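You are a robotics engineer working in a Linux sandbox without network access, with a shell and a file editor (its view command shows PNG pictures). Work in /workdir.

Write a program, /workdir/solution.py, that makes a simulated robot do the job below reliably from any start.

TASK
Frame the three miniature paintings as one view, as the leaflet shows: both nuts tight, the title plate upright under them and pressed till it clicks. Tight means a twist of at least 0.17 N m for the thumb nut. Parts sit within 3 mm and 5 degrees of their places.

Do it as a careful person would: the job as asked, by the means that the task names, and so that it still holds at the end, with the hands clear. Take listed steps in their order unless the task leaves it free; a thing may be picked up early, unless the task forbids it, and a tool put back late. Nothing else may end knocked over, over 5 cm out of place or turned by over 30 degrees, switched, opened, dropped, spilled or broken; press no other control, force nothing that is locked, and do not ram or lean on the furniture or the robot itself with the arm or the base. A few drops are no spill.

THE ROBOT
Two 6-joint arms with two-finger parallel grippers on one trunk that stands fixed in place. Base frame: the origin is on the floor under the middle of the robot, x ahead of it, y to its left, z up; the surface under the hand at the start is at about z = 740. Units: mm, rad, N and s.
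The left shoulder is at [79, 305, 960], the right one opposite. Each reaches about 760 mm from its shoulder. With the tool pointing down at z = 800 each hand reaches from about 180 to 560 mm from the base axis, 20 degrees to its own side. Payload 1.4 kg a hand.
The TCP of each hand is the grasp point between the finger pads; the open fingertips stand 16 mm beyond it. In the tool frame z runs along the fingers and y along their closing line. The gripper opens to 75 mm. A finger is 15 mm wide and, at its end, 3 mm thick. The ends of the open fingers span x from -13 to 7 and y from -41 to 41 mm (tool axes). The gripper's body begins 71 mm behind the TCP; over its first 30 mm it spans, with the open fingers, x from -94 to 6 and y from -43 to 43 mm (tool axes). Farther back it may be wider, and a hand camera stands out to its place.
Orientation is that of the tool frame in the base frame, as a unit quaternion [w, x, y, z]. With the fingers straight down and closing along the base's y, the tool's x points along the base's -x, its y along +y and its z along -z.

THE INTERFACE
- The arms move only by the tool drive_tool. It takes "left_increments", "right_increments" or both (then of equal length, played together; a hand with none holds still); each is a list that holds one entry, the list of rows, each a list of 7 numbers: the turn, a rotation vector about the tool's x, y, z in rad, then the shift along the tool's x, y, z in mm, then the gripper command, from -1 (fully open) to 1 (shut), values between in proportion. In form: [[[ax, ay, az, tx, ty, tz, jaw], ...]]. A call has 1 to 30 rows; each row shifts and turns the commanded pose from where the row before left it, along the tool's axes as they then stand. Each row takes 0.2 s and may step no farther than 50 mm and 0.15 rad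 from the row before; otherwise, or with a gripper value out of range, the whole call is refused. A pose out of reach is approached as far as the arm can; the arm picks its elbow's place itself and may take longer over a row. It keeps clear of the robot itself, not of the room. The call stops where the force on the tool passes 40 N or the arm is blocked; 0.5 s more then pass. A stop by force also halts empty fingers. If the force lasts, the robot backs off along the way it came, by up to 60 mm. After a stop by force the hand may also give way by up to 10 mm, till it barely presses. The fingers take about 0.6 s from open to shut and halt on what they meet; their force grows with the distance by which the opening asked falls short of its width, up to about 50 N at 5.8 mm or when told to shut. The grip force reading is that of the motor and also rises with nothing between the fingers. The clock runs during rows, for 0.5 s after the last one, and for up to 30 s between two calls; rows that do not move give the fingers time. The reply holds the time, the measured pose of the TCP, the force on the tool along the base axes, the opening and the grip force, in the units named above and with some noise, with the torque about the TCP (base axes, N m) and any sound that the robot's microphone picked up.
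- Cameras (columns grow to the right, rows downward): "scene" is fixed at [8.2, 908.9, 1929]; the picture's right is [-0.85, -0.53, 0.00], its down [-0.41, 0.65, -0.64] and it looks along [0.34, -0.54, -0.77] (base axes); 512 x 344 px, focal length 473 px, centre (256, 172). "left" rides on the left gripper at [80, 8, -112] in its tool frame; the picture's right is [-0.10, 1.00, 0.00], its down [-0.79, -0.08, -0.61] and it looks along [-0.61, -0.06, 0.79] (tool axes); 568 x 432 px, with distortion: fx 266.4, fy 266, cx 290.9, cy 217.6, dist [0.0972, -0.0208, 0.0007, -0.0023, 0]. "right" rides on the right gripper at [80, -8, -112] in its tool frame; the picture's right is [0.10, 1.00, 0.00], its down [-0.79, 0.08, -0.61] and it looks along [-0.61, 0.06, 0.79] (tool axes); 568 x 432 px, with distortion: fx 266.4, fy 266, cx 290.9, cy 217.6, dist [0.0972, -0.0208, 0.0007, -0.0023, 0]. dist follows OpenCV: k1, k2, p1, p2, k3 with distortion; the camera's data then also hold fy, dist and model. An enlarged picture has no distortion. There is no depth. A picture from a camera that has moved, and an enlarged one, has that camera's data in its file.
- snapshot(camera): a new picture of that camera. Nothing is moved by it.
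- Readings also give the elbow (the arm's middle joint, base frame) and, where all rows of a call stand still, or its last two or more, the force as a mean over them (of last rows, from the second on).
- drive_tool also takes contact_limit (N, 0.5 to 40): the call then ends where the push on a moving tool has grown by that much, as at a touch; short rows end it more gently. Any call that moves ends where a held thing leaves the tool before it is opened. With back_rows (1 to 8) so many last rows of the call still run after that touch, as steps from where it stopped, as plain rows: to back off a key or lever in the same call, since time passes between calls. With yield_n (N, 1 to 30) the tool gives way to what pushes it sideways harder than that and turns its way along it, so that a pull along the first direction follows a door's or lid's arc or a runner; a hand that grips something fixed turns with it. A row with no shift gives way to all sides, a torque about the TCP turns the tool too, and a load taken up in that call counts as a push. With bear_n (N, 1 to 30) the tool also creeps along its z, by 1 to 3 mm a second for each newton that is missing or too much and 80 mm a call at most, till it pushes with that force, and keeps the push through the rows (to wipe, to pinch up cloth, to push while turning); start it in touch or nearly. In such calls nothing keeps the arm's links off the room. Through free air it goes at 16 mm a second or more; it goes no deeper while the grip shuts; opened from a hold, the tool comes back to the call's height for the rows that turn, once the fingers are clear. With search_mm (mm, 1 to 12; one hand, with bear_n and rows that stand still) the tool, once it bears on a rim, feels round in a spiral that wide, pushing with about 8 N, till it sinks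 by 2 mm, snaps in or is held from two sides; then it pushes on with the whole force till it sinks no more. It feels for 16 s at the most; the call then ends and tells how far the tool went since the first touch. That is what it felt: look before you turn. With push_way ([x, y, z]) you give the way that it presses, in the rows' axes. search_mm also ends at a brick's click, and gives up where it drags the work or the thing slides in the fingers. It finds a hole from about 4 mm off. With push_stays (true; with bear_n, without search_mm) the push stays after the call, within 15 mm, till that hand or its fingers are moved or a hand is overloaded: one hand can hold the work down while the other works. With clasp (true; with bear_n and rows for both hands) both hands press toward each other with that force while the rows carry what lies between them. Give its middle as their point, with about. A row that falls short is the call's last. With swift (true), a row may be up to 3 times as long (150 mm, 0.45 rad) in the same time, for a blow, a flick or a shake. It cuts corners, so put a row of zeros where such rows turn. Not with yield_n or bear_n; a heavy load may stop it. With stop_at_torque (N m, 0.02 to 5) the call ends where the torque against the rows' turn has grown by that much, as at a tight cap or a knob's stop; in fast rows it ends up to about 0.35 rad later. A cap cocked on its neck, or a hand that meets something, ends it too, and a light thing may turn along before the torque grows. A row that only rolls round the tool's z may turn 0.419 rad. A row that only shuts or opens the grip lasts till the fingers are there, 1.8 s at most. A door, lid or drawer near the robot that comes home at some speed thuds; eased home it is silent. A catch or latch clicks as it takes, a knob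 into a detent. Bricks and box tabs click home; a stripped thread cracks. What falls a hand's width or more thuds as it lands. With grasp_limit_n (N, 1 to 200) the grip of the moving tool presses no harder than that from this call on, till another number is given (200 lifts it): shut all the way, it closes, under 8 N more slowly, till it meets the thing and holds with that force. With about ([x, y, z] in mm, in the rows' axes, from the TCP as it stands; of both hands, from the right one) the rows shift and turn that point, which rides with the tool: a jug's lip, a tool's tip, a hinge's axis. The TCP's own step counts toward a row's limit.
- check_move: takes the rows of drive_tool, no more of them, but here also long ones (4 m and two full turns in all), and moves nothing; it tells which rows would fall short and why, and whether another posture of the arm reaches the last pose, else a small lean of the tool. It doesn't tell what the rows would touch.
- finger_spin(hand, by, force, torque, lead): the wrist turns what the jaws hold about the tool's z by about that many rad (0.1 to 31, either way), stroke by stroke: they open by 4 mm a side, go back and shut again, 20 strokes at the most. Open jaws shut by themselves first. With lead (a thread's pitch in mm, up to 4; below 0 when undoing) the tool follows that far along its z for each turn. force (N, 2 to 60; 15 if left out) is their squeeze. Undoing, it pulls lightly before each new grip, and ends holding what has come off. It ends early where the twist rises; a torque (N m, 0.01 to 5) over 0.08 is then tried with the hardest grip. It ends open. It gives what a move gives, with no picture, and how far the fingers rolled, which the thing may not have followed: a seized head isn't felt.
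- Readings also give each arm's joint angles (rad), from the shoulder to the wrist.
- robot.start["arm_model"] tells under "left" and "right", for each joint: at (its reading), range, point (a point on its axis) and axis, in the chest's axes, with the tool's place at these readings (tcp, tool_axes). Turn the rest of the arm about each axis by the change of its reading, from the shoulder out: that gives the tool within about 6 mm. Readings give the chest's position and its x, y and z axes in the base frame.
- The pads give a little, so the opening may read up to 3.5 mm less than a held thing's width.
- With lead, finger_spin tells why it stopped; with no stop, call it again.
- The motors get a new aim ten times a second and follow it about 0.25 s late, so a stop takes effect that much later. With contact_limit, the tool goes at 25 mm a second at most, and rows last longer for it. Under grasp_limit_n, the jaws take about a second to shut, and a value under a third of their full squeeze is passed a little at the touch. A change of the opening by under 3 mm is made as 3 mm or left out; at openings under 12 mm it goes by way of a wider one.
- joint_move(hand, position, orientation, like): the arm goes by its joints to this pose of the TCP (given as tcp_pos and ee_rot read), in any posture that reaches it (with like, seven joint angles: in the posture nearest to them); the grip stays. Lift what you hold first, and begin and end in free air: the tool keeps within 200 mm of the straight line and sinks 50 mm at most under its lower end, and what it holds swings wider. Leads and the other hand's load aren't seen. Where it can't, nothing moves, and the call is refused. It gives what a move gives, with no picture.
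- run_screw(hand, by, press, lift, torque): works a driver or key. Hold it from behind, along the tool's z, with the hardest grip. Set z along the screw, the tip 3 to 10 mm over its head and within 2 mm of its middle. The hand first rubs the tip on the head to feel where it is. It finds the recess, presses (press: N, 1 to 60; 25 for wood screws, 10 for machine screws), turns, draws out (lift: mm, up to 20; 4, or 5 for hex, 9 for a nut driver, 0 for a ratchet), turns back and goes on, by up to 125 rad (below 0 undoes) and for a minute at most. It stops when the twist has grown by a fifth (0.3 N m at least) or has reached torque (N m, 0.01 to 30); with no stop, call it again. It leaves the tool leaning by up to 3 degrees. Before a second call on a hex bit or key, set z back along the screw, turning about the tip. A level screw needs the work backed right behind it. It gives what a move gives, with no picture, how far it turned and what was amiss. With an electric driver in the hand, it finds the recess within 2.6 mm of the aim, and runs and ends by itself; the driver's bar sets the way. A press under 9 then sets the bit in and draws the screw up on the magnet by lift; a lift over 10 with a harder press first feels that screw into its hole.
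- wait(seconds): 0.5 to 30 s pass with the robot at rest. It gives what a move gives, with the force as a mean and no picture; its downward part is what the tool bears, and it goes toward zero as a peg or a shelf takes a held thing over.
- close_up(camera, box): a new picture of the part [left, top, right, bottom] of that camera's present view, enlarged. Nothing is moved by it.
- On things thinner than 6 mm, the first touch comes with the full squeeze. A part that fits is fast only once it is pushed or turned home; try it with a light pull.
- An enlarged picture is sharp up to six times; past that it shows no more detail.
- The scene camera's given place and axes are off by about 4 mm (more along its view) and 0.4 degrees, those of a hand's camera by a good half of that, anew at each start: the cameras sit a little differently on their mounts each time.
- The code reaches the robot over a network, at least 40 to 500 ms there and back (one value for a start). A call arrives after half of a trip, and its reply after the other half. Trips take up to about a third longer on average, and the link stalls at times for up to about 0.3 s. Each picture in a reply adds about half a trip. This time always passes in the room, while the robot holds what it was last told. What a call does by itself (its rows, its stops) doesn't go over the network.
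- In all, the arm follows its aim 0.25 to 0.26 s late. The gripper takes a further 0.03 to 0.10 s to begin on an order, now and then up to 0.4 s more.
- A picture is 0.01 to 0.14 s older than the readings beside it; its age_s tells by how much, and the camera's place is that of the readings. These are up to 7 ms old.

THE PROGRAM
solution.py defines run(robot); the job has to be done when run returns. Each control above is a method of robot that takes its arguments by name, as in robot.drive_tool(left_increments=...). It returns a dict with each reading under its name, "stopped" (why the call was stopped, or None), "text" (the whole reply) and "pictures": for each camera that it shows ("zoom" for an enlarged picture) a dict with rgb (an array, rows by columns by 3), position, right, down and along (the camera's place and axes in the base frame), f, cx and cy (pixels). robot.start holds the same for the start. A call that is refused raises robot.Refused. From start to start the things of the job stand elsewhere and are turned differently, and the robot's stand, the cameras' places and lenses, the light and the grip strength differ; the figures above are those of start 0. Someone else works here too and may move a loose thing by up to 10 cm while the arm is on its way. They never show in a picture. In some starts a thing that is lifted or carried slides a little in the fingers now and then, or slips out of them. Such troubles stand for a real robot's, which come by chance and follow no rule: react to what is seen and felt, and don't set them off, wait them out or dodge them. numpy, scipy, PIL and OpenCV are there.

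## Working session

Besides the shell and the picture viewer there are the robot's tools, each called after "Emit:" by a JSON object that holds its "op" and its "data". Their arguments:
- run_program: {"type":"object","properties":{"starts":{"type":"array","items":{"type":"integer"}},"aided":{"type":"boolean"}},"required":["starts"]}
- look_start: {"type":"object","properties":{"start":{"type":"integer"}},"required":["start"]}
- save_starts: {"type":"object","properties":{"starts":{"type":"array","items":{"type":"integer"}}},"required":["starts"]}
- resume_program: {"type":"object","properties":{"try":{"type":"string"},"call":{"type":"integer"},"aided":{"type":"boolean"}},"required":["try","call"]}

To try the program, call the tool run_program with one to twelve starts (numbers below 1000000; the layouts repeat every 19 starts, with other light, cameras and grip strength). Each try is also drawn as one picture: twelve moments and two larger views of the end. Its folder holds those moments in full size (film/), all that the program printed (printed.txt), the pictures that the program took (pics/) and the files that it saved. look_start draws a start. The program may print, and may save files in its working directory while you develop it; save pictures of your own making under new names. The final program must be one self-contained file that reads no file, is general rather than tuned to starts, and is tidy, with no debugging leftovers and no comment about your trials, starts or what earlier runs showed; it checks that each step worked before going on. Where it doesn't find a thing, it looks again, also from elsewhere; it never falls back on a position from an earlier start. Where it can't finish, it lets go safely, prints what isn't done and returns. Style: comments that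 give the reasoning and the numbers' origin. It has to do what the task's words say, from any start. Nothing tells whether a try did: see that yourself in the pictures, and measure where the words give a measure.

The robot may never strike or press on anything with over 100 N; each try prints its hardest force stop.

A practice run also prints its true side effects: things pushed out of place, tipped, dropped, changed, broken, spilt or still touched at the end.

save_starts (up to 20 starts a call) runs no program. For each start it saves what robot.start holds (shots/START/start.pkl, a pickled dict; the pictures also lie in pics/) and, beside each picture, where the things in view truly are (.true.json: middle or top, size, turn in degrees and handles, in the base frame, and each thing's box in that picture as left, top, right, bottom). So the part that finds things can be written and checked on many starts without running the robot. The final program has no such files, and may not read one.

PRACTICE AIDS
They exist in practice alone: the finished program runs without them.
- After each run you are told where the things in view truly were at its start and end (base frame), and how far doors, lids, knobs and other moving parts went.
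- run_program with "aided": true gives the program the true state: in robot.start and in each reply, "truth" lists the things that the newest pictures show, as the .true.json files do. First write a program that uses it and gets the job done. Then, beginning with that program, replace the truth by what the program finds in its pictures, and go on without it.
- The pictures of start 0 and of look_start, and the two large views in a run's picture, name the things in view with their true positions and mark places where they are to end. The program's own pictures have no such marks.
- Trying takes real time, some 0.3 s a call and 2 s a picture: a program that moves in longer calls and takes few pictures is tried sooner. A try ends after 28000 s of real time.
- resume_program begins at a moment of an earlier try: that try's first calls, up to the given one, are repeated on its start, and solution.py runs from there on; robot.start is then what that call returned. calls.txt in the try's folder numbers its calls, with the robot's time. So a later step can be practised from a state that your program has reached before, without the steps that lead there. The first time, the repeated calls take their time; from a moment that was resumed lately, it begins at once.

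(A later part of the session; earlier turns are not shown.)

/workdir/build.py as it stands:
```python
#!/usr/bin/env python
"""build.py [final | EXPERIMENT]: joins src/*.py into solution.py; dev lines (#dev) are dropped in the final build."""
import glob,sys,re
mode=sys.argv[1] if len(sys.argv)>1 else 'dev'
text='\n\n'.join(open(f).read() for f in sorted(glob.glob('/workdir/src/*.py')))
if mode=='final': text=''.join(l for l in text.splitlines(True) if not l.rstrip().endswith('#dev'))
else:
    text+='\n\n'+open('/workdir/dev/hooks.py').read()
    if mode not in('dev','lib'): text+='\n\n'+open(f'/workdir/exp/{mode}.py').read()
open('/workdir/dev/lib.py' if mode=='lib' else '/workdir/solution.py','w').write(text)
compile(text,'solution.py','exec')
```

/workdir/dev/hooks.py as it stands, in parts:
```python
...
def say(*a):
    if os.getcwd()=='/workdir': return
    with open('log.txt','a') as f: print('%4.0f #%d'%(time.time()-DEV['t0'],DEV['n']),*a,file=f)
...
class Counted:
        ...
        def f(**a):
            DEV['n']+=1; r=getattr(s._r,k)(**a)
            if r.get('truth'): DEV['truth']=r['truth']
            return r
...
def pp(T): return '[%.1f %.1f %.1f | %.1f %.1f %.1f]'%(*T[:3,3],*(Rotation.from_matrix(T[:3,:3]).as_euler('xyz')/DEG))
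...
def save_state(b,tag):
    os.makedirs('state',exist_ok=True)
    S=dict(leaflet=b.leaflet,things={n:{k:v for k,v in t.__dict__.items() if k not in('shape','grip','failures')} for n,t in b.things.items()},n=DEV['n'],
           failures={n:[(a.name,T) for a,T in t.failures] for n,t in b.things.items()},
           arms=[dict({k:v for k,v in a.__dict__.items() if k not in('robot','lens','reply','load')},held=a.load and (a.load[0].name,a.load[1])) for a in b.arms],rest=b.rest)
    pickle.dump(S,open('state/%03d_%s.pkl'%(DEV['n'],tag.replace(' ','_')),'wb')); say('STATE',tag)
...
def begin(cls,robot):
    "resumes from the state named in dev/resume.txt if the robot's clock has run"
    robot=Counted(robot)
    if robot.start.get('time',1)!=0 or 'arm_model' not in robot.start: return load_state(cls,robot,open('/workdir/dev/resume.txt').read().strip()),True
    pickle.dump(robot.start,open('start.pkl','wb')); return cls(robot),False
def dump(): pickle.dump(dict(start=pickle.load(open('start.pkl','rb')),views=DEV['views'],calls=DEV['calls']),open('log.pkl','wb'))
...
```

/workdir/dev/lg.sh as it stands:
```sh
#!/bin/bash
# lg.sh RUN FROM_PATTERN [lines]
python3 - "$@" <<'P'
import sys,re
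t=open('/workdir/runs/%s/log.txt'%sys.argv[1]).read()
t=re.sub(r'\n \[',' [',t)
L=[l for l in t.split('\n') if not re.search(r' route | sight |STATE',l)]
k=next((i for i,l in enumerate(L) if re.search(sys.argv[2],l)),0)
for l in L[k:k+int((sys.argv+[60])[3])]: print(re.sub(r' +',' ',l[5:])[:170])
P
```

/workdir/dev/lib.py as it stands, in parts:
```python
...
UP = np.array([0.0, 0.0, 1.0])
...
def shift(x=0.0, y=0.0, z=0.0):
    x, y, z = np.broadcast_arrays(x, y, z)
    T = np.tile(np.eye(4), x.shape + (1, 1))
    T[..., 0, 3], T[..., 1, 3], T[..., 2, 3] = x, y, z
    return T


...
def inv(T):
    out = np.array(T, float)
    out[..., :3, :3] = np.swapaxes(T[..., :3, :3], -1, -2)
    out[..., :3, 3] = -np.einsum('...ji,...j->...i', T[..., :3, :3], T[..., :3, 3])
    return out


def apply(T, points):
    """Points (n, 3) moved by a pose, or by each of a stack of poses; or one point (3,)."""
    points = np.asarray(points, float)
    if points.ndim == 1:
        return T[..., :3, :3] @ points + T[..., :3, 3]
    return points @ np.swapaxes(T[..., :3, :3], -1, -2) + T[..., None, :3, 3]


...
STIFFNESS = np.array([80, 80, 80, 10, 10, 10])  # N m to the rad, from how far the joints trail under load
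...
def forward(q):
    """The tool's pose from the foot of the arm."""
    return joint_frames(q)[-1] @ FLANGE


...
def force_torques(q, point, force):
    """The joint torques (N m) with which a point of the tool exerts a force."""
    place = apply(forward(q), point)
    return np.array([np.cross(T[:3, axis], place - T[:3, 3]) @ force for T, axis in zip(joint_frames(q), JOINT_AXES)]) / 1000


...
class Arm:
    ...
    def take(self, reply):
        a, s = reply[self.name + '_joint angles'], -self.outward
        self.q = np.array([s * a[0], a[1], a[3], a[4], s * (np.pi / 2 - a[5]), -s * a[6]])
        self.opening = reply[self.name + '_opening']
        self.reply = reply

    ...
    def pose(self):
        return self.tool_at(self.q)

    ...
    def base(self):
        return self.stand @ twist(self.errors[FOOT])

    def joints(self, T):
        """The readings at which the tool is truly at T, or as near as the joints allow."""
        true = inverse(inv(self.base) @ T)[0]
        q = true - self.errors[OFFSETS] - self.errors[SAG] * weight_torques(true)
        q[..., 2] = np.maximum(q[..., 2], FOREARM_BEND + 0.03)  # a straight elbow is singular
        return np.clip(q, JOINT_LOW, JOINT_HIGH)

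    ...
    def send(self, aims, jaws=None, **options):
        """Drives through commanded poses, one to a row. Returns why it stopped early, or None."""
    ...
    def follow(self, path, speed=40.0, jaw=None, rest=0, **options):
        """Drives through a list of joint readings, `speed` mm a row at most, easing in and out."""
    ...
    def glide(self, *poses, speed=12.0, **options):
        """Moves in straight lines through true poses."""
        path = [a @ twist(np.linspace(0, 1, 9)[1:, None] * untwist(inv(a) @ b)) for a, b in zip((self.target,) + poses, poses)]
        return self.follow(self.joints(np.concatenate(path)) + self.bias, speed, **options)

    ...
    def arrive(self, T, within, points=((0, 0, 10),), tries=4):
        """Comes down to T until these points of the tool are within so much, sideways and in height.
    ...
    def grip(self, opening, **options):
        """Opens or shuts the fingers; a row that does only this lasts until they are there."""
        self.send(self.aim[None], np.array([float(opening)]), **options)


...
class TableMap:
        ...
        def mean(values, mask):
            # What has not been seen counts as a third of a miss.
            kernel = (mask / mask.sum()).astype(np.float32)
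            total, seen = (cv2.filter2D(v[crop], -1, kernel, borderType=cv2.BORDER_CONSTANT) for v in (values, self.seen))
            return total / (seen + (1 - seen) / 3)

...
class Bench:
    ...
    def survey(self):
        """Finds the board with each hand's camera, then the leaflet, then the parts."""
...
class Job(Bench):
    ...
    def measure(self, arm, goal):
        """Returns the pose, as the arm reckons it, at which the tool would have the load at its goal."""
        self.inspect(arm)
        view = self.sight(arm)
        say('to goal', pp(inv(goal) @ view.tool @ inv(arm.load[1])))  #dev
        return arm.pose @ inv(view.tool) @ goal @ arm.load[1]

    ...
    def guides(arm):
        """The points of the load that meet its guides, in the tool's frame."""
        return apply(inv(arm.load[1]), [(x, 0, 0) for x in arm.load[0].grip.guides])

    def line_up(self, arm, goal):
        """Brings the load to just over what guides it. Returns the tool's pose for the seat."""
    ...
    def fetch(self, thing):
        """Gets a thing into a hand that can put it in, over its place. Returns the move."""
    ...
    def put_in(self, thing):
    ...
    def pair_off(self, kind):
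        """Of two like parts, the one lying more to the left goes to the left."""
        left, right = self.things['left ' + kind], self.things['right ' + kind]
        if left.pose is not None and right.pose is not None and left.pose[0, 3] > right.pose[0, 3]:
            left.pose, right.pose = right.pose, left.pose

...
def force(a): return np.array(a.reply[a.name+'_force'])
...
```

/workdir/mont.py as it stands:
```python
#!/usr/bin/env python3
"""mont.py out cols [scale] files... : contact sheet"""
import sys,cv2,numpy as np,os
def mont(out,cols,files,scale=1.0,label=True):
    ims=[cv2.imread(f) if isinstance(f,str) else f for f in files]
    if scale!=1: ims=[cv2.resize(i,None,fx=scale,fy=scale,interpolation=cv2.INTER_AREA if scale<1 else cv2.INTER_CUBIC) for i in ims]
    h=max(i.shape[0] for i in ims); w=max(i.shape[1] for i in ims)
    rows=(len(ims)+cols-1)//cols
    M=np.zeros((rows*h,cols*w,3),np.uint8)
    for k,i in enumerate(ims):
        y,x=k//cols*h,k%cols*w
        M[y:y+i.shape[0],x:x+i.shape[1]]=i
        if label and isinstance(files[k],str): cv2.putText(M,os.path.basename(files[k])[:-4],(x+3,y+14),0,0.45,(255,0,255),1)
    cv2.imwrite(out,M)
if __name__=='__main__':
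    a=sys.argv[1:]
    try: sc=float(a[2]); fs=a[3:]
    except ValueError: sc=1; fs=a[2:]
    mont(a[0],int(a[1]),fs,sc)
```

```bash
cd /workdir; cat > exp/feel.py <<'E'
def helix(arm,T,point,r0,r1,f0,f1,rows,per=7):
    q=arm.joints(T); k=np.linspace(0,1,rows); a=np.arange(rows)*2*np.pi/per
    lean=force_torques(q,point,arm.base[:3,:3].T@-UP)/STIFFNESS
    r=r0+(r1-r0)*k; f=f0+(f1-f0)*k
    path=arm.joints(shift(r*np.cos(a),r*np.sin(a))@T)+f[:,None]*lean
    path=np.vstack([path,q+max(f1,2)*lean,q+max(f1,2)*lean])
    arm.send(arm.foot@forward(path+arm.bias))
def trials(b,t,n):
    move=b.fetch(t); arm=move.arm; g=b.guides(arm); e=t.grip.entry
    seat=b.line_up(arm,move.to); rng=np.random.default_rng(1)
    V=dict(peck=(0,0,0,2,3),h4=(4,4,0,2.5,26),h6=(6,6,0,3.5,26),s10=(2,10,2.5,2.5,26),s7=(2,7,1.5,1.5,26))
    for i in range(n):
        a=i*2.4; off=[1.5,2.5,0.0][i%3]*np.array([np.cos(a),np.sin(a)]); S=shift(*off)@seat
        for name,v in V.items():
            arm.glide(shift(z=e+6)@seat,speed=8)
            arm.arrive(shift(z=e+2.5)@S,(0.9,1.8),g,2); land=(apply(arm.pose,g)-apply(seat,g)).mean(0)
            helix(arm,shift(z=e-1)@S,g.mean(0),*v)
            end=(apply(arm.pose,g)-apply(seat,g)).mean(0)
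            say('TRIAL',t.name,arm.name,name,off,'land',land,'end',end,'IN' if end[2]<e-4 else '--')
        if i%3==2:
            arm.glide(shift(z=e+6)@seat,speed=8); s2=b.line_up(arm,move.to); say('TRIAL drift',pp(inv(seat)@s2))
    return move
def run(robot):
    b,resumed=begin(Job,robot)
    try:
        b.survey(); b.pair_off('rail'); b.pair_off('nut'); save_state(b,'survey')
        if abs(b.arms[1].base[0,3]-105)<30:
            b.put_in(b.things['marked rail']); trials(b,b.things['plate'],6)
        else: trials(b,b.things['right nut' if b.arms[1].base[0,3]<230 else 'left nut'],6)
    except (Setback,robot.Refused) as e: say('GAVE UP',e); print('GAVE UP',e)
    finally: dump()
E
./build.py feel; cat dev/hooks.py | grep -n "def begin" ; python3 - <<'E'
# layouts: 1 (480,-150) 6 (480,-50) 15 (480,-200)
E
```

```text
70:def begin(cls,robot):
```

```bash
cd /workdir; sed -i 's/if abs(b.arms\[1\].base\[0,3\]-105)<30:/if b.arms[1].base[1,3]>-425:/' exp/feel.py; ./build.py feel
```

```text
(no output)
```

Emit:
{"op": "run_program", "data": {"starts": [42,45,46], "aided": true}}

```text
start 42: the program ran to its end; ended at 444 s after 213 calls; force stops 0; side effects: tr nut1 is still touched; picture: runs/029_start42/film.png
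truly, at the start (base frame, mm): miniature painting middle [557.0, 217.0, 748.0], turned -175.0 degrees; miniature painting middle [400.0, -404.0, 748.0], turned -108.0 degrees; miniature painting middle [486.0, 53.0, 748.0], turned -2.0 degrees; marked long frame rail middle [756.0, -561.0, 750.0], turned -106.0 degrees; long frame rail middle [461.0, 297.0, 750.0], turned -174.0 degrees; short frame rail middle [310.0, 208.0, 750.0], turned 33.0 degrees; short frame rail middle [275.0, -400.0, 750.0], turned 52.0 degrees; thumb nut middle [584.0, 86.0, 747.0], turned 3.0 degrees; thumb nut middle [472.0, -5.0, 747.0], turned -85.0 degrees; title plate middle [513.0, -594.0, 755.0], turned -63.0 degrees; backing board middle [530.0, -200.0, 767.0], turned -90.0 degrees
truly, at the end (base frame, mm): miniature painting middle [557.0, 217.0, 748.0], turned -175.0 degrees; miniature painting middle [400.0, -404.0, 748.0], turned -108.0 degrees; miniature painting middle [486.0, 53.0, 748.0], turned -2.0 degrees; marked long frame rail middle [756.0, -561.0, 750.0], turned -106.0 degrees; long frame rail middle [461.0, 297.0, 750.0], turned -174.0 degrees; short frame rail middle [310.0, 208.0, 750.0], turned 33.0 degrees; short frame rail middle [275.0, -400.0, 750.0], turned 52.0 degrees; thumb nut middle [584.0, 86.0, 747.0], turned 3.0 degrees; thumb nut middle [530.0, -339.0, 798.0], turned -64.0 degrees; title plate middle [513.0, -594.0, 755.0], turned -63.0 degrees; backing board middle [530.0, -200.0, 772.0], turned -90.0 degrees; plate rest middle [513.0, -594.0, 748.0], turned -63.0 degrees; leaflet middle [820.0, -168.0, 873.0], turned -92.0 degrees

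start 45: the program ran to its end; ended at 600 s after 249 calls; force stops 0; side effects: tr title is still touched; picture: runs/029_start45/film.png
truly, at the start (base frame, mm): miniature painting middle [341.0, -60.0, 748.0], turned -127.0 degrees; miniature painting middle [337.0, -261.0, 748.0], turned -37.0 degrees; miniature painting middle [383.0, 50.0, 748.0], turned -148.0 degrees; marked long frame rail middle [598.0, -677.0, 750.0], turned -62.0 degrees; long frame rail middle [679.0, 174.0, 750.0], turned 64.0 degrees; short frame rail middle [322.0, 144.0, 750.0], turned -5.0 degrees; short frame rail middle [531.0, -462.0, 750.0], turned 5.0 degrees; thumb nut middle [627.0, -79.0, 747.0], turned 29.0 degrees; thumb nut middle [515.0, 102.0, 747.0], turned -77.0 degrees; title plate middle [312.0, -541.0, 755.0], turned -74.0 degrees; backing board middle [480.0, -200.0, 767.0], turned -90.0 degrees; plate rest middle [312.0, -541.0, 748.0], turned -74.0 degrees; leaflet middle [795.0, -272.0, 873.0], turned -93.0 degrees
truly, at the end (base frame, mm): miniature painting middle [341.0, -60.0, 748.0], turned -127.0 degrees; miniature painting middle [337.0, -261.0, 748.0], turned -37.0 degrees; miniature painting middle [383.0, 50.0, 748.0], turned -148.0 degrees; marked long frame rail middle [425.0, -200.0, 765.0], turned 90.0 degrees; long frame rail middle [679.0, 174.0, 750.0], turned 64.0 degrees; short frame rail middle [322.0, 144.0, 750.0], turned -5.0 degrees; short frame rail middle [531.0, -462.0, 750.0], turned 5.0 degrees; thumb nut middle [627.0, -79.0, 747.0], turned 29.0 degrees; thumb nut middle [515.0, 102.0, 747.0], turned -77.0 degrees; title plate middle [421.0, -197.0, 785.0], turned -90.0 degrees; backing board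 middle [479.0, -200.0, 767.0], turned -90.0 degrees; plate rest middle [307.0, -539.0, 748.0], turned -75.0 degrees; leaflet middle [795.0, -272.0, 873.0], turned -93.0 degrees

start 46: the program ran to its end; ended at 453 s after 210 calls; force stops 0; side effects: tr nut1 is still touched; picture: runs/029_start46/film.png
truly, at the start (base frame, mm): miniature painting middle [348.0, -10.0, 748.0], turned 94.0 degrees; miniature painting middle [351.0, -269.0, 748.0], turned -65.0 degrees; miniature painting middle [498.0, 444.0, 748.0], turned -86.0 degrees; marked long frame rail middle [669.0, -456.0, 750.0], turned -95.0 degrees; long frame rail middle [635.0, 344.0, 750.0], turned 99.0 degrees; short frame rail middle [766.0, 260.0, 750.0], turned -107.0 degrees; short frame rail middle [566.0, -373.0, 750.0], turned -97.0 degrees; thumb nut middle [559.0, 236.0, 747.0], turned -118.0 degrees; thumb nut middle [407.0, 358.0, 747.0], turned 2.0 degrees; title plate middle [487.0, -431.0, 755.0], turned -68.0 degrees; backing board middle [530.0, -50.0, 767.0], turned -90.0 degrees
truly, at the end (base frame, mm): miniature painting middle [348.0, -10.0, 748.0], turned 94.0 degrees; miniature painting middle [351.0, -269.0, 748.0], turned -65.0 degrees; miniature painting middle [498.0, 444.0, 748.0], turned -86.0 degrees; marked long frame rail middle [669.0, -456.0, 750.0], turned -95.0 degrees; long frame rail middle [635.0, 344.0, 750.0], turned 99.0 degrees; short frame rail middle [766.0, 260.0, 750.0], turned -107.0 degrees; short frame rail middle [566.0, -373.0, 750.0], turned -97.0 degrees; thumb nut middle [559.0, 236.0, 747.0], turned -118.0 degrees; thumb nut middle [531.0, 88.0, 801.0], turned 69.0 degrees; title plate middle [487.0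, -431.0, 755.0], turned -68.0 degrees; backing board middle [530.0, -51.0, 774.0], turned -90.0 degrees; leaflet middle [815.0, -53.0, 873.0], turned -97.0 degrees; plate rest middle [487.0, -431.0, 748.0], turned -68.0 degrees
```

```bash
cd /workdir; for s in 42 45 46; do echo == $s; grep TRIAL runs/029_start$s/log.txt | sed 's/^ *[0-9]* //; s/  */ /g; s/TRIAL //; s/\(right\|left\) nut //; s/plate //' | cut -c1-110; done
```

```text
== 42
#67 right peck [1.5 0. ] land [ 1.5 -0.37 8.17] end [ 0.58 -0.17 5.45] --
#70 right h4 [1.5 0. ] land [ 1.14 0.63 10.13] end [3.05 1.33 5.29] --
#74 right h6 [1.5 0. ] land [ 0.82 -0.71 5.56] end [1.38 0.29 5.41] --
#78 right s10 [1.5 0. ] land [ 1.48 -0.36 9.09] end [-0.16 -3.55 -1.13] IN
#82 right s7 [1.5 0. ] land [1.56 0.68 9.01] end [ 1.81 -1.92 5.81] --
#86 right peck [-1.84 1.69] land [-1.1 1.03 11.21] end [-2. 0.83 6.67] --
#89 right h4 [-1.84 1.69] land [-1.58 1.29 9.67] end [-2.84 1.13 6.22] --
#92 right h6 [-1.84 1.69] land [-1.97 1.18 10.27] end [-1.09 1.63 5.79] --
#96 right s10 [-1.84 1.69] land [-2.14 0.73 6.76] end [-2.62 3.04 6.08] --
#100 right s7 [-1.84 1.69] land [-2.53 1. 10.79] end [-0.51 3.1 6.09] --
#104 right peck [ 0. -0.] land [-1.04 -0.76 9.93] end [-1.52 -1.78 6.11] --
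#108 right h4 [ 0. -0.] land [-1.04 -1.21 7.15] end [-0.07 -1.51 5.98] --
#112 right h6 [ 0. -0.] land [ 0.17 -0.41 10.53] end [ 0.81 -1.49 5.68] --
#116 right s10 [ 0. -0.] land [ 0.44 0.41 11.32] end [ 1.22 -1.94 5.24] --
#120 right s7 [ 0. -0.] land [ 1.26 -1.28 7.15] end [-0.04 -1.17 5.9 ] --
#137 drift [2.9 0.2 -0.9 | 0.2 -8.3 -0.1]
#141 right peck [0.91 1.19] land [ 0.51 -0.25 9.92] end [0.97 0.67 5.93] --
#145 right h4 [0.91 1.19] land [1.62 1.01 8.41] end [1.67 3.17 6.3 ] --
#149 right h6 [0.91 1.19] land [0.76 2.57 9.27] end [0.39 2.59 5.72] --
#153 right s10 [0.91 1.19] land [0.09 0.74 7.54] end [0.45 1.7 5.53] --
#156 right s7 [0.91 1.19] land [1.38 1.8 9.81] end [1.49 2.63 6.59] --
#160 right peck [-2.46 -0.44] land [-2.69 -0.84 8.37] end [-3.29 -2.65 2.35] IN
#163 right h4 [-2.46 -0.44] land [-2.68 -0.41 8.89] end [-2.82 -1.99 -0.31] IN
#166 right h6 [-2.46 -0.44] land [-3.21 -0.46 8.12] end [-2.46 -2.67 -0.61] IN
#170 right s10 [-2.46 -0.44] land [-2.73 -0.61 9.22] end [-3.34 -2.68 0.51] IN
#173 right s7 [-2.46 -0.44] land [-2.84 -0.25 9.83] end [-3.38 -2.87 1.93] IN
#177 right peck [ 0. -0.] land [-1.74 -0.58 9.26] end [-2.27 -1.93 4.65] --
#181 right h4 [ 0. -0.] land [-0.49 -0.91 10. ] end [-1.29 -1.5 5.99] --
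#185 right h6 [ 0. -0.] land [-1.25 -1.12 7.08] end [ 0.14 -1.29 5.96] --
#188 right s10 [ 0. -0.] land [-0.75 -0.11 9.21] end [ 0.55 -0.75 5.59] --
#192 right s7 [ 0. -0.] land [ 0.11 -0.66 9.56] end [ 0.44 -1.69 5.41] --
#213 drift [1.8 0.5 -0.3 | 0.1 -9.6 -0.1]
== 45
#105 right peck [1.5 0. ] land [2.72 0.44 9.02] end [ 3.11 -1.68 3.09] --
#109 right h4 [1.5 0. ] land [ 1.18 -0.25 7.21] end [2.26 1.57 1.29] IN
#113 right h6 [1.5 0. ] land [1.26 0.23 9.68] end [3.9 0.43 0.67] IN
#117 right s10 [1.5 0. ] land [ 1.14 -1.46 8.8 ] end [ 2.3 -0.03 2.01] --
#120 right s7 [1.5 0. ] land [2.01 0.07 7.73] end [ 1.91 -1.71 2.59] --
#124 right peck [-1.84 1.69] land [-3.02 0.46 8.49] end [-1.99 -2.98 3.14] --
#128 right h4 [-1.84 1.69] land [-1.6 0.28 9.58] end [-0.47 -2.31 2.44] --
#132 right h6 [-1.84 1.69] land [-2.04 1.66 8.18] end [-0.93 -1.86 2.01] --
#135 right s10 [-1.84 1.69] land [-2.35 1.62 8.64] end [ 0.13 -0.4 1.79] IN
#139 right s7 [-1.84 1.69] land [-1.63 1.43 9.37] end [-0.61 0.56 1.68] IN
#142 right peck [ 0. -0.] land [-0.44 0.13 9.32] end [ 0.81 -2.53 2.85] --
#146 right h4 [ 0. -0.] land [ 0.84 -1.76 7.27] end [ 2.59 -1.67 2.6 ] --
#150 right h6 [ 0. -0.] land [-0.01 -1.54 9.58] end [ 1.57 -5.75 2.09] --
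#154 right s10 [ 0. -0.] land [-0.17 0.33 10.13] end [0.05 0.25 1.79] IN
#158 right s7 [ 0. -0.] land [-1.8 -0.69 7.39] end [-0.96 -1.6 2.68] --
#174 drift [1.0 -0.7 0.1 | -0.5 -0.1 -0.8]
#178 right peck [0.91 1.19] land [1.11 0.84 9.2 ] end [ 3.12 -1.79 2.27] --
#182 right h4 [0.91 1.19] land [1.71 1.29 9.42] end [ 3.76 -0.25 2.73] --
#186 right h6 [0.91 1.19] land [-0.36 1.79 9.35] end [2.12 0.58 1.45] IN
#189 right s10 [0.91 1.19] land [0.45 0.91 7.6 ] end [0.73 0.63 1.33] IN
#193 right s7 [0.91 1.19] land [0.88 0.36 8.22] end [2.65 0.57 1.48] IN
#197 right peck [-2.46 -0.44] land [-2.8 -1.47 6.37] end [-2.35 -1.58 2.57] --
#200 right h4 [-2.46 -0.44] land [-1.9 0.07 7.66] end [-0.55 0.65 1.75] IN
#204 right h6 [-2.46 -0.44] land [-1.33 -1.44 9.72] end [-0.92 -5.71 1.99] IN
#208 right s10 [-2.46 -0.44] land [-2.31 -2.59 9.5 ] end [-3.65 -3.44 2.45] --
#212 right s7 [-2.46 -0.44] land [-2.5 -0.57 8.83] end [-3.31 -3.25 2.37] --
#215 right peck [ 0. -0.] land [-0.04 -0.51 7.71] end [-0.55 -3.35 2.51] --
#218 right h4 [ 0. -0.] land [-0.28 0.09 9.95] end [0.39 0.53 1.36] IN
#221 right h6 [ 0. -0.] land [-0.02 -0.87 9.42] end [1.4 0.1 1.11] IN
#224 right s10 [ 0. -0.] land [ 0.15 -0.46 7.75] end [-2.26 -2.85 2.33] --
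#228 right s7 [ 0. -0.] land [-0.97 -2.16 7.8 ] end [-0.35 -2.16 2.38] --
#249 drift [1.2 -0.9 0.2 | -1.0 -0.2 -1.0]
== 46
#72 left peck [1.5 0. ] land [ 0.02 -1.31 5.31] end [ 0.74 -1.72 4.63] --
#76 left h4 [1.5 0. ] land [ 1.68 0.06 10.09] end [ 2.22 -2.03 4.48] --
#80 left h6 [1.5 0. ] land [ 0.69 -2.16 5.24] end [ 0.83 -1.17 3.57] --
#84 left s10 [1.5 0. ] land [ 0.83 -0.26 8.14] end [0.32 0.19 4.57] --
#88 left s7 [1.5 0. ] land [ 1.38 -0.7 5.57] end [1.67 0.01 4.55] --
#92 left peck [-1.84 1.69] land [-1.58 1.82 10.66] end [-2.94 -0.34 0.82] IN
#96 left h4 [-1.84 1.69] land [-1.52 1.41 9.18] end [-3.02 -0.48 -2.55] IN
#100 left h6 [-1.84 1.69] land [-3.25 1.46 7.48] end [-3.06 0.31 3.96] --
#104 left s10 [-1.84 1.69] land [-1.62 1.1 11.49] end [-2.04 -0.88 3.46] --
#108 left s7 [-1.84 1.69] land [-1.61 1.87 9.32] end [-0.99 0.74 3.97] --
#111 left peck [ 0. -0.] land [-0.36 0.55 8.45] end [-1.03 -0. 4.64] --
#115 left h4 [ 0. -0.] land [-0.65 0.05 10.63] end [-1.37 -1.83 -1.75] IN
#119 left h6 [ 0. -0.] land [ 1.1 -2.28 7.95] end [-1.2 -0.91 -2.38] IN
#123 left s10 [ 0. -0.] land [-0.58 1.16 10.36] end [-1.45 -0.89 -1.41] IN
#127 left s7 [ 0. -0.] land [ 0.91 -1.18 7. ] end [-1.68 -0.75 -1.52] IN
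#148 drift [-2.5 0.2 1.7 | -0.2 13.6 0.1]
#152 left peck [0.91 1.19] land [1.1 2.86 7.17] end [1.19 1.93 4.35] --
#156 left h4 [0.91 1.19] land [0.88 0.55 5.53] end [-0.03 -0.92 -1.51] IN
#160 left h6 [0.91 1.19] land [ 1.58 -0.29 7.35] end [0.07 1.89 4.46] --
#163 left s10 [0.91 1.19] land [ 0.05 1.24 10.9 ] end [-0.74 -1.61 -2.55] IN
#167 left s7 [0.91 1.19] land [ 1. 0.8 11.35] end [ 0.57 -2. -0. ] IN
#171 left peck [-2.46 -0.44] land [-3.07 -0.39 12.23] end [-1.72 -0.93 5.26] --
#175 left h4 [-2.46 -0.44] land [-1.47 -0.62 11.2 ] end [-1.07 0.4 4.98] --
#178 left h6 [-2.46 -0.44] land [-2.14 0.32 9.44] end [-4.1 0.38 4.07] --
#182 left s10 [-2.46 -0.44] land [-1.22 -0.14 9.45] end [-1.42 -1.02 4.66] --
#185 left s7 [-2.46 -0.44] land [-2.02 -0.9 10.14] end [-2.57 -0.56 5.02] --
#189 left peck [ 0. -0.] land [-0. 0.16 8.36] end [0.61 0.6 5.04] --
#193 left h4 [ 0. -0.] land [ 1.16 -0.73 7.73] end [ 0.16 -2.01 -2.06] IN
#197 left h6 [ 0. -0.] land [ 0.45 -1.47 8.89] end [ 0.5 -0.57 4.1 ] --
#200 left s10 [ 0. -0.] land [0.14 0.83 9.36] end [-0.29 -1.37 -1.08] IN
#203 left s7 [ 0. -0.] land [-0.34 -0.32 8.77] end [ 0.55 -0.4 -0.69] IN
#210 drift [-0.4 -1.5 0.1 | -1.5 5.4 -0.4]
```

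```bash
cd /workdir; cat > exp/feel2.py <<'E'
def trials(b,t,n):
    move=b.fetch(t); arm=move.arm; e=t.grip.entry
    for i in range(n):
        a=i*2.4; off=[2.0,3.0][i%2]*np.array([np.cos(a),np.sin(a)])
        seat=b.line_up(arm,shift(*off)@move.to); g=b.guides(arm); true=shift(*-off)@seat
        arm.glide(shift(z=e-3)@seat,speed=3); land=(apply(arm.pose,g)-apply(true,g)).mean(0)
        bear,wide=[(5,5),(8,8),(3,5)][i%3]; t0=arm.reply['time']
        arm.send(np.array([arm.aim]*3),bear_n=bear,search_mm=wide,push_way=(arm.pose[:3,:3].T@-UP).tolist())
        end=(apply(arm.pose,g)-apply(true,g)).mean(0)
        say('TRIAL',t.name,arm.name,bear,wide,off,'land',land,'end',end,'%.1fs'%(arm.reply['time']-t0),force(arm))
        arm.aim,arm.bias=arm.foot@forward(arm.q),np.zeros(6)
        arm.follow([arm.q]*2); say('TRIAL still',(apply(arm.pose,g)-apply(true,g)).mean(0),force(arm))
        say('TRIAL seen',(apply(arm.pose,b.guides(arm))-apply(b.measure(arm,move.to),b.guides(arm))).mean(0))
        arm.glide(shift(z=e+16)@arm.pose,speed=3); say('TRIAL lag',(apply(arm.pose,g)-apply(arm.target,g)).mean(0))
        T=arm.foot@forward(arm.q); qt=Rotation.from_matrix(T[:3,:3]).as_quat()[[3,0,1,2]]
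        arm.take(arm.robot.joint_move(hand=arm.name,position=T[:3,3].tolist(),orientation=qt.tolist())); arm.aim=T
        say('TRIAL joint',(arm.foot@forward(arm.q)-T)[:3,3])
    return move
def run(robot):
    b,resumed=begin(Job,robot)
    try:
        if not resumed: b.survey(); b.pair_off('rail'); b.pair_off('nut'); save_state(b,'survey')
        if b.arms[1].base[1,3]>-425:
            b.put_in(b.things['marked rail']); save_state(b,'rail'); trials(b,b.things['plate'],6)
        else: trials(b,b.things['right nut' if b.arms[1].base[0,3]<230 else 'left nut'],6)
    except (Setback,robot.Refused) as e: say('GAVE UP',e); print('GAVE UP',e)
    finally: dump()
E
./build.py feel2
```

```text
(no output)
```

Emit:
{"op": "run_program", "data": {"starts": [42,45,46], "aided": true}}

```text
start 42: the program ran to its end; ended at 329 s after 181 calls; force stops 0; side effects: tr nut1 is still touched; picture: runs/030_start42/film.png
truly, at the start (base frame, mm): miniature painting middle [557.0, 217.0, 748.0], turned -175.0 degrees; miniature painting middle [400.0, -404.0, 748.0], turned -108.0 degrees; miniature painting middle [486.0, 53.0, 748.0], turned -2.0 degrees; marked long frame rail middle [756.0, -561.0, 750.0], turned -106.0 degrees; long frame rail middle [461.0, 297.0, 750.0], turned -174.0 degrees; short frame rail middle [310.0, 208.0, 750.0], turned 33.0 degrees; short frame rail middle [275.0, -400.0, 750.0], turned 52.0 degrees; thumb nut middle [584.0, 86.0, 747.0], turned 3.0 degrees; thumb nut middle [472.0, -5.0, 747.0], turned -85.0 degrees; title plate middle [513.0, -594.0, 755.0], turned -63.0 degrees; backing board middle [530.0, -200.0, 767.0], turned -90.0 degrees
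truly, at the end (base frame, mm): miniature painting middle [557.0, 217.0, 748.0], turned -175.0 degrees; miniature painting middle [400.0, -404.0, 748.0], turned -108.0 degrees; miniature painting middle [486.0, 53.0, 748.0], turned -2.0 degrees; marked long frame rail middle [756.0, -561.0, 750.0], turned -106.0 degrees; long frame rail middle [461.0, 297.0, 750.0], turned -174.0 degrees; short frame rail middle [310.0, 208.0, 750.0], turned 33.0 degrees; short frame rail middle [275.0, -400.0, 750.0], turned 52.0 degrees; thumb nut middle [584.0, 86.0, 747.0], turned 3.0 degrees; thumb nut middle [532.0, -339.0, 799.0], turned -52.0 degrees; title plate middle [513.0, -594.0, 755.0], turned -63.0 degrees; backing board middle [530.0, -200.0, 767.0], turned -90.0 degrees; plate rest middle [513.0, -594.0, 748.0], turned -63.0 degrees; leaflet middle [820.0, -168.0, 873.0], turned -92.0 degrees

start 45: the program ran to its end; ended at 569 s after 260 calls; force stops 0; side effects: tr title is still touched; picture: runs/030_start45/film.png
truly, at the start (base frame, mm): miniature painting middle [341.0, -60.0, 748.0], turned -127.0 degrees; miniature painting middle [337.0, -261.0, 748.0], turned -37.0 degrees; miniature painting middle [383.0, 50.0, 748.0], turned -148.0 degrees; marked long frame rail middle [598.0, -677.0, 750.0], turned -62.0 degrees; long frame rail middle [679.0, 174.0, 750.0], turned 64.0 degrees; short frame rail middle [322.0, 144.0, 750.0], turned -5.0 degrees; short frame rail middle [531.0, -462.0, 750.0], turned 5.0 degrees; thumb nut middle [627.0, -79.0, 747.0], turned 29.0 degrees; thumb nut middle [515.0, 102.0, 747.0], turned -77.0 degrees; title plate middle [312.0, -541.0, 755.0], turned -74.0 degrees; backing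 board middle [480.0, -200.0, 767.0], turned -90.0 degrees; plate rest middle [312.0, -541.0, 748.0], turned -74.0 degrees; leaflet middle [795.0, -272.0, 873.0], turned -93.0 degrees
truly, at the end (base frame, mm): miniature painting middle [341.0, -60.0, 748.0], turned -127.0 degrees; miniature painting middle [337.0, -261.0, 748.0], turned -37.0 degrees; miniature painting middle [383.0, 50.0, 748.0], turned -148.0 degrees; marked long frame rail middle [426.0, -199.0, 765.0], turned 90.0 degrees; long frame rail middle [679.0, 174.0, 750.0], turned 64.0 degrees; short frame rail middle [322.0, 144.0, 750.0], turned -5.0 degrees; short frame rail middle [531.0, -462.0, 750.0], turned 5.0 degrees; thumb nut middle [627.0, -79.0, 747.0], turned 29.0 degrees; thumb nut middle [515.0, 102.0, 747.0], turned -77.0 degrees; title plate middle [412.0, -200.0, 786.0], turned -90.0 degrees; backing board middle [481.0, -199.0, 767.0], turned -90.0 degrees; plate rest middle [307.0, -539.0, 748.0], turned -75.0 degrees; leaflet middle [795.0, -272.0, 873.0], turned -93.0 degrees

start 46: the program ran to its end; ended at 329 s after 168 calls; force stops 0; side effects: tr nut1 is still touched; picture: runs/030_start46/film.png
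truly, at the start (base frame, mm): miniature painting middle [348.0, -10.0, 748.0], turned 94.0 degrees; miniature painting middle [351.0, -269.0, 748.0], turned -65.0 degrees; miniature painting middle [498.0, 444.0, 748.0], turned -86.0 degrees; marked long frame rail middle [669.0, -456.0, 750.0], turned -95.0 degrees; long frame rail middle [635.0, 344.0, 750.0], turned 99.0 degrees; short frame rail middle [766.0, 260.0, 750.0], turned -107.0 degrees; short frame rail middle [566.0, -373.0, 750.0], turned -97.0 degrees; thumb nut middle [559.0, 236.0, 747.0], turned -118.0 degrees; thumb nut middle [407.0, 358.0, 747.0], turned 2.0 degrees; title plate middle [487.0, -431.0, 755.0], turned -68.0 degrees; backing board middle [530.0, -50.0, 767.0], turned -90.0 degrees
truly, at the end (base frame, mm): miniature painting middle [348.0, -10.0, 748.0], turned 94.0 degrees; miniature painting middle [351.0, -269.0, 748.0], turned -65.0 degrees; miniature painting middle [498.0, 444.0, 748.0], turned -86.0 degrees; marked long frame rail middle [669.0, -456.0, 750.0], turned -95.0 degrees; long frame rail middle [635.0, 344.0, 750.0], turned 99.0 degrees; short frame rail middle [766.0, 260.0, 750.0], turned -107.0 degrees; short frame rail middle [566.0, -373.0, 750.0], turned -97.0 degrees; thumb nut middle [527.0, 90.0, 792.0], turned 71.0 degrees; title plate middle [487.0, -431.0, 755.0], turned -68.0 degrees; backing board middle [529.0, -50.0, 771.0], turned -90.0 degrees; leaflet middle [815.0, -53.0, 873.0], turned -97.0 degrees; plate rest middle [487.0, -431.0, 748.0], turned -68.0 degrees
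```

```bash
cd /workdir; for s in 42 45 46; do echo == $s; grep "TRIAL\|TEXT" runs/030_start$s/log.txt | sed 's/^ *[0-9]* //; s/  */ /g; s/TRIAL //; s/\(right\|left\) nut //; s/plate //' | cut -c1-230; done
```

```text
== 42
#68 TEXT ['the right tool went since the first touch: [0.8, 0.5, 0.2]']
#68 right 5 5 [2. 0.] land [2.31 1.23 6.67] end [1.06 2.15 4.57] 17.9s [-8.3 0.7 7.4]
#69 still [1.14 3.02 5.47] [-2.9 -0.6 7. ]
#71 seen [2.63 2.41 6.79]
#72 lag [ -3.76 -0.57 -19.15]
#73 joint [ 0.24 -1.18 0.05]
#82 TEXT ['the right tool went since the first touch: [0.9, 0.6, 0.0]']
#82 right 8 8 [-2.21 2.03] land [-2.79 2.96 7.21] end [-5.57 4.34 5.15] 17.8s [-4.6 -1. 10.1]
#83 still [-5.57 4.34 5.15] [-2.9 -0.6 10.5]
#85 seen [-3.61 3.81 6.43]
#86 lag [ -5.58 -2.29 -25.11]
#87 joint [ 0.1 -1.81 0.9 ]
#106 TEXT ['the right tool went since the first touch: [0.5, 0.4, 0.1]']
#106 right 3 5 [ 0.17 -1.99] land [ 0.5 -0.35 6.92] end [-1.61 0.63 5.48] 17.3s [-3.5 -0.6 5.2]
#107 still [-1.61 0.63 5.48] [-2.4 -1.3 5.1]
#109 seen [0.93 0.11 6.44]
#110 lag [ -5.4 -0.41 -17.36]
#111 joint [-1.12 -1.2 -0.99]
#130 TEXT ['the right tool went since the first touch: [0.9, 0.5, 0.0]']
#130 right 5 5 [1.83 2.38] land [1.43 2.24 6.98] end [-0.27 3.42 4.83] 17.8s [-6.6 0. 7.3]
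#131 still [-0.74 3.47 4.83] [-3.5 0. 7. ]
#133 seen [1. 2.85 6.21]
#134 lag [ -3.28 2.93 -21.13]
#135 joint [ 0.25 -0.38 -0.77]
#153 TEXT ['the right tool went since the first touch: [0.8, 0.6, 0.2]']
#153 right 8 8 [-1.97 -0.35] land [-2.32 0.52 6.1 ] end [-3.48 2.49 4.67] 17.4s [-6.8 -0.4 9.6]
#154 still [-3.48 2.49 4.67] [-3.7 -0.9 9.7]
#156 seen [-0.07 1.74 6.82]
#157 lag [ -3.49 -1.94 -21.57]
#158 joint [ 0.37 -1.36 0.86]
#176 TEXT ['the right tool went since the first touch: [0.6, 0.6, 0.1]']
#176 right 3 5 [ 2.53 -1.61] land [ 2.42 -1.12 6.27] end [ 1.41 -0.1 5.97] 17.2s [-3.3 -0.7 5.4]
#177 still [ 1.42 -0.05 5.55] [-4.2 -0.3 6.1]
#179 seen [ 2.57 -0.9 6.68]
#180 lag [ -4.43 -0.86 -17.27]
#181 joint [-0.06 -0.51 -0.03]
== 45
#129 TEXT ['the right tool went since the first touch: [0.6, -0.3, 0.4]']
#129 right 5 5 [2. 0.] land [0.66 0.87 4.83] end [2.2 2.95 2.25] 17.9s [0.6 2.2 7.3]
#130 still [2.2 2.95 2.25] [1. 1.9 6.7]
#132 seen [0.64 2.75 2.78]
#133 lag [ 11.32 -4.22 -17.66]
#134 joint [-1.01 0.66 -0.71]
#155 TEXT ['the right tool went since the first touch: [1.2, 0.3, 0.4]']
#155 right 8 8 [-2.21 2.03] land [-2.87 0.45 2.14] end [-2.46 1.67 1.32] 17.8s [-0.7 1. 8.5]
#156 still [-2.46 1.67 1.32] [-2.5 0.2 8.2]
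#158 seen [-3.36 1.03 1.2 ]
#159 lag [ 7.62 -2.14 -18.55]
#160 joint [-0.33 0.34 -0.68]
#181 TEXT ['the right tool went since the first touch: [-2.3, 4.1, -1.0]']
#181 right 3 5 [ 0.17 -1.99] land [-0.26 -3.22 4.21] end [-5.97 -4.63 2.7 ] 17.6s [-1.8 -1.4 5.3]
#182 still [-5.97 -4.63 2.7 ] [-0.9 -2.1 6. ]
#184 seen [-5.3 -3.81 3.97]
#185 lag [ 0.56 -15.41 -15.73]
#186 joint [-0.63 -0.09 -1.06]
#206 TEXT ['the right tool went since the first touch: [1.0, 0.7, 0.0]']
#206 right 5 5 [1.83 2.38] land [2.1 0.92 3.1 ] end [ 2.02 3.66 -1.35] 18.4s [-2.1 0.4 6.9]
#207 still [ 1.75 4.13 -1.13] [-1. 0.2 6.5]
#209 seen [0.77 3.67 0.09]
#210 lag [ 3.16 -5.55 -15.9 ]
#211 joint [-0.2 0.31 -0.23]
#232 TEXT ['the right tool went since the first touch: [1.2, 0.2, 0.4]']
#232 right 8 8 [-1.97 -0.35] land [-1.95 -0.45 3.24] end [-1.69 1.45 0.31] 17.9s [-0.5 0.9 9.8]
#233 still [-1.69 1.45 0.31] [-1.1 0.3 8.5]
#235 seen [-4.43 0.83 1.46]
#236 lag [ 5.11 -2.52 -20.56]
#237 joint [0.09 0. 0. ]
#255 TEXT ['the right tool went since the first touch: [1.3, 1.1, -0.8]']
#255 right 3 5 [ 2.53 -1.61] land [ 2.8 -3.3 2.76] end [-0.26 -1.59 1.64] 17.5s [ 0.2 -0.6 4.9]
#256 still [-0.26 -1.59 1.64] [-0.8 -1. 5.1]
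#258 seen [ 0.02 -1.07 2.92]
#259 lag [ 1.65 -9.69 -15.01]
#260 joint [0.47 0.06 0.03]
== 46
#67 TEXT ['the left tool went since the first touch: [0.8, 0.1, 0.1]']
#67 left 5 5 [2. 0.] land [ 2.38 -0.46 6.52] end [1.36 0.99 4.75] 17.8s [-3.5 0.3 7.8]
#68 still [1.36 0.99 4.75] [-4.2 1.2 6.2]
#70 seen [ 2.62 -0.2 6.25]
#71 lag [ -4.29 0.36 -22.19]
#72 joint [-0.53 -2.19 0.3 ]
#80 TEXT ['the left tool went since the first touch: [0.7, 0.2, 0.1]']
#80 left 8 8 [-2.21 2.03] land [-2.28 3.25 6.78] end [-4.48 5.14 4.37] 18.2s [-7.8 1.6 9.7]
#81 still [-4.48 5.14 4.37] [-4.2 -0.5 9.4]
#83 seen [-2.02 4.38 6.2 ]
#84 lag [ -1.27 -0.01 -21.89]
#85 joint [ 0.19 -0.96 1.16]
#92 TEXT ['the left tool went since the first touch: [0.0, 0.2, -2.3]']
#92 left 3 5 [ 0.17 -1.99] land [-0.68 -0.67 3.09] end [-3.5 -0.72 -4.46] 18.3s [-2.5 0.7 4.5]
#93 still [-3.35 -0.39 -3.47] [-1.9 -0.3 4.4]
#95 seen [-0.77 0.58 -2.2 ]
#96 lag [ -0.26 -1.64 -21.74]
#97 joint [ 2.19 -1.25 1.48]
#110 TEXT ['the left tool went since the first touch: [0.4, 0.4, -3.0]']
#110 left 5 5 [1.83 2.38] land [-0.43 2.68 5.22] end [1.97 1.7 1.42] 17.6s [0. 4.7 6.3]
#111 still [2.91 1.27 1.42] [-1.6 5.6 5.9]
#113 seen [ 0.14 -1.18 1.33]
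#114 lag [ -0.25 -0.08 -20.71]
#115 joint [0.84 2.05 0.23]
#136 TEXT ['the left tool went since the first touch: [-2.1, 0.5, -1.6]']
#136 left 8 8 [-1.97 -0.35] land [-0.9 0.09 5.47] end [-0.8 -3.6 1.02] 18.0s [2. 0. 9.1]
#137 still [-1.73 -3.19 1.03] [ 1.9 -1.5 7.5]
#139 seen [-0.75 -0.68 3.95]
#140 lag [ -1.18 0.6 -20.69]
#141 joint [ 2.46 -0.59 1.52]
#163 TEXT ['the left tool went since the first touch: [-1.9, 0.7, -1.1]']
#163 left 3 5 [ 2.53 -1.61] land [-0.82 -1.32 5.78] end [-4.5 -2.09 2.62] 17.2s [ 3.4 -1.9 4.4]
#164 still [-4.5 -2.09 2.62] [ 3.8 -1.4 4.2]
#166 seen [-0.04 -2.48 4.15]
#167 lag [ -1.12 -3.71 -21.82]
#168 joint [ 1.07 0.08 -0.81]
```

```bash
cd /workdir; dev/lg.sh 030_start45 "PLAN plate" 200 | grep "look\|gripped\|held\|title" | head -14; f=$(ls runs/030_start45/fits/*held_plate* | sed -n '1p;6p;12p'); g=$(ls runs/028_start42/fits/*held_plate* | sed -n '1p;5p'); ./mont.py /tmp/a.jpg 3 runs/030_start45/fits/*[0-9]_plate.jpg $f $g; dev/lg.sh 028_start42 "PLAN plate" 200 | grep "look\|gripped\|held" | head -8
```

```text
#103 look plate 0.52 90 [0.8 -0.8 -2.5 | 1.7 -0.3 1.6]
#103 title 0.78 0.41
#108 gripped plate 14.1 [-0.59 -0.99 -0.1 ]
#111 held 0.64 46 4 0.3 [-0.4 0.9 0.1 | -0.1 1.1 -0.5]
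#116 held 0.65 52 4 3 [0.8 2.0 -1.4 | -0.6 -0.6 0.2]
#119 held 0.66 56 4 3 [0.9 2.0 -1.4 | -0.9 -0.5 0.0]
#124 held 0.68 50 4 0.3 [-0.4 1.5 0.3 | -0.0 1.2 -0.7]
#131 held 0.69 57 4 3 [0.6 2.0 -1.2 | -1.1 -0.3 0.0]
#135 held 0.70 52 4 0.3 [-0.6 1.5 0.3 | 0.0 1.4 -0.8]
#140 held 0.66 59 4 3 [0.7 1.9 -1.6 | -1.5 -0.8 0.0]
#145 held 0.58 53 4 3 [2.3 1.4 -3.6 | -3.0 -3.2 -0.1]
#149 held 0.60 59 4 3 [1.0 1.9 -1.9 | -1.8 -1.2 0.0]
#157 held 0.63 60 4 3 [0.5 2.0 -1.4 | -1.3 -0.7 0.0]
#161 held 0.63 47 4 0.3 [-0.8 1.5 0.4 | -0.0 1.1 -0.8]
#1130 look plate 0.58 114 [3.6 0.1 -3.7 | 1.3 -0.1 -0.2]
#1136 gripped plate 13.7 [-0.26 -0.56 -0.43]
#1139 held 0.62 38 4 3 [4.4 0.3 -1.9 | -1.6 -0.4 -0.3]
#1143 held 0.65 41 4 0.3 [1.2 0.4 0.4 | -0.1 1.0 -0.2]
#1148 held 0.68 42 4 0.3 [0.6 0.3 0.8 | -0.1 1.2 -0.2]
#1153 held 0.66 40 4 0.3 [0.6 0.3 0.8 | -0.0 1.2 -0.2]
#1161 held 0.61 36 4 0.3 [-0.1 0.2 1.3 | -0.2 1.5 0.1]
#1164 held 0.68 39 4 3 [4.3 0.2 -2.0 | -1.3 -0.4 -0.6]
```

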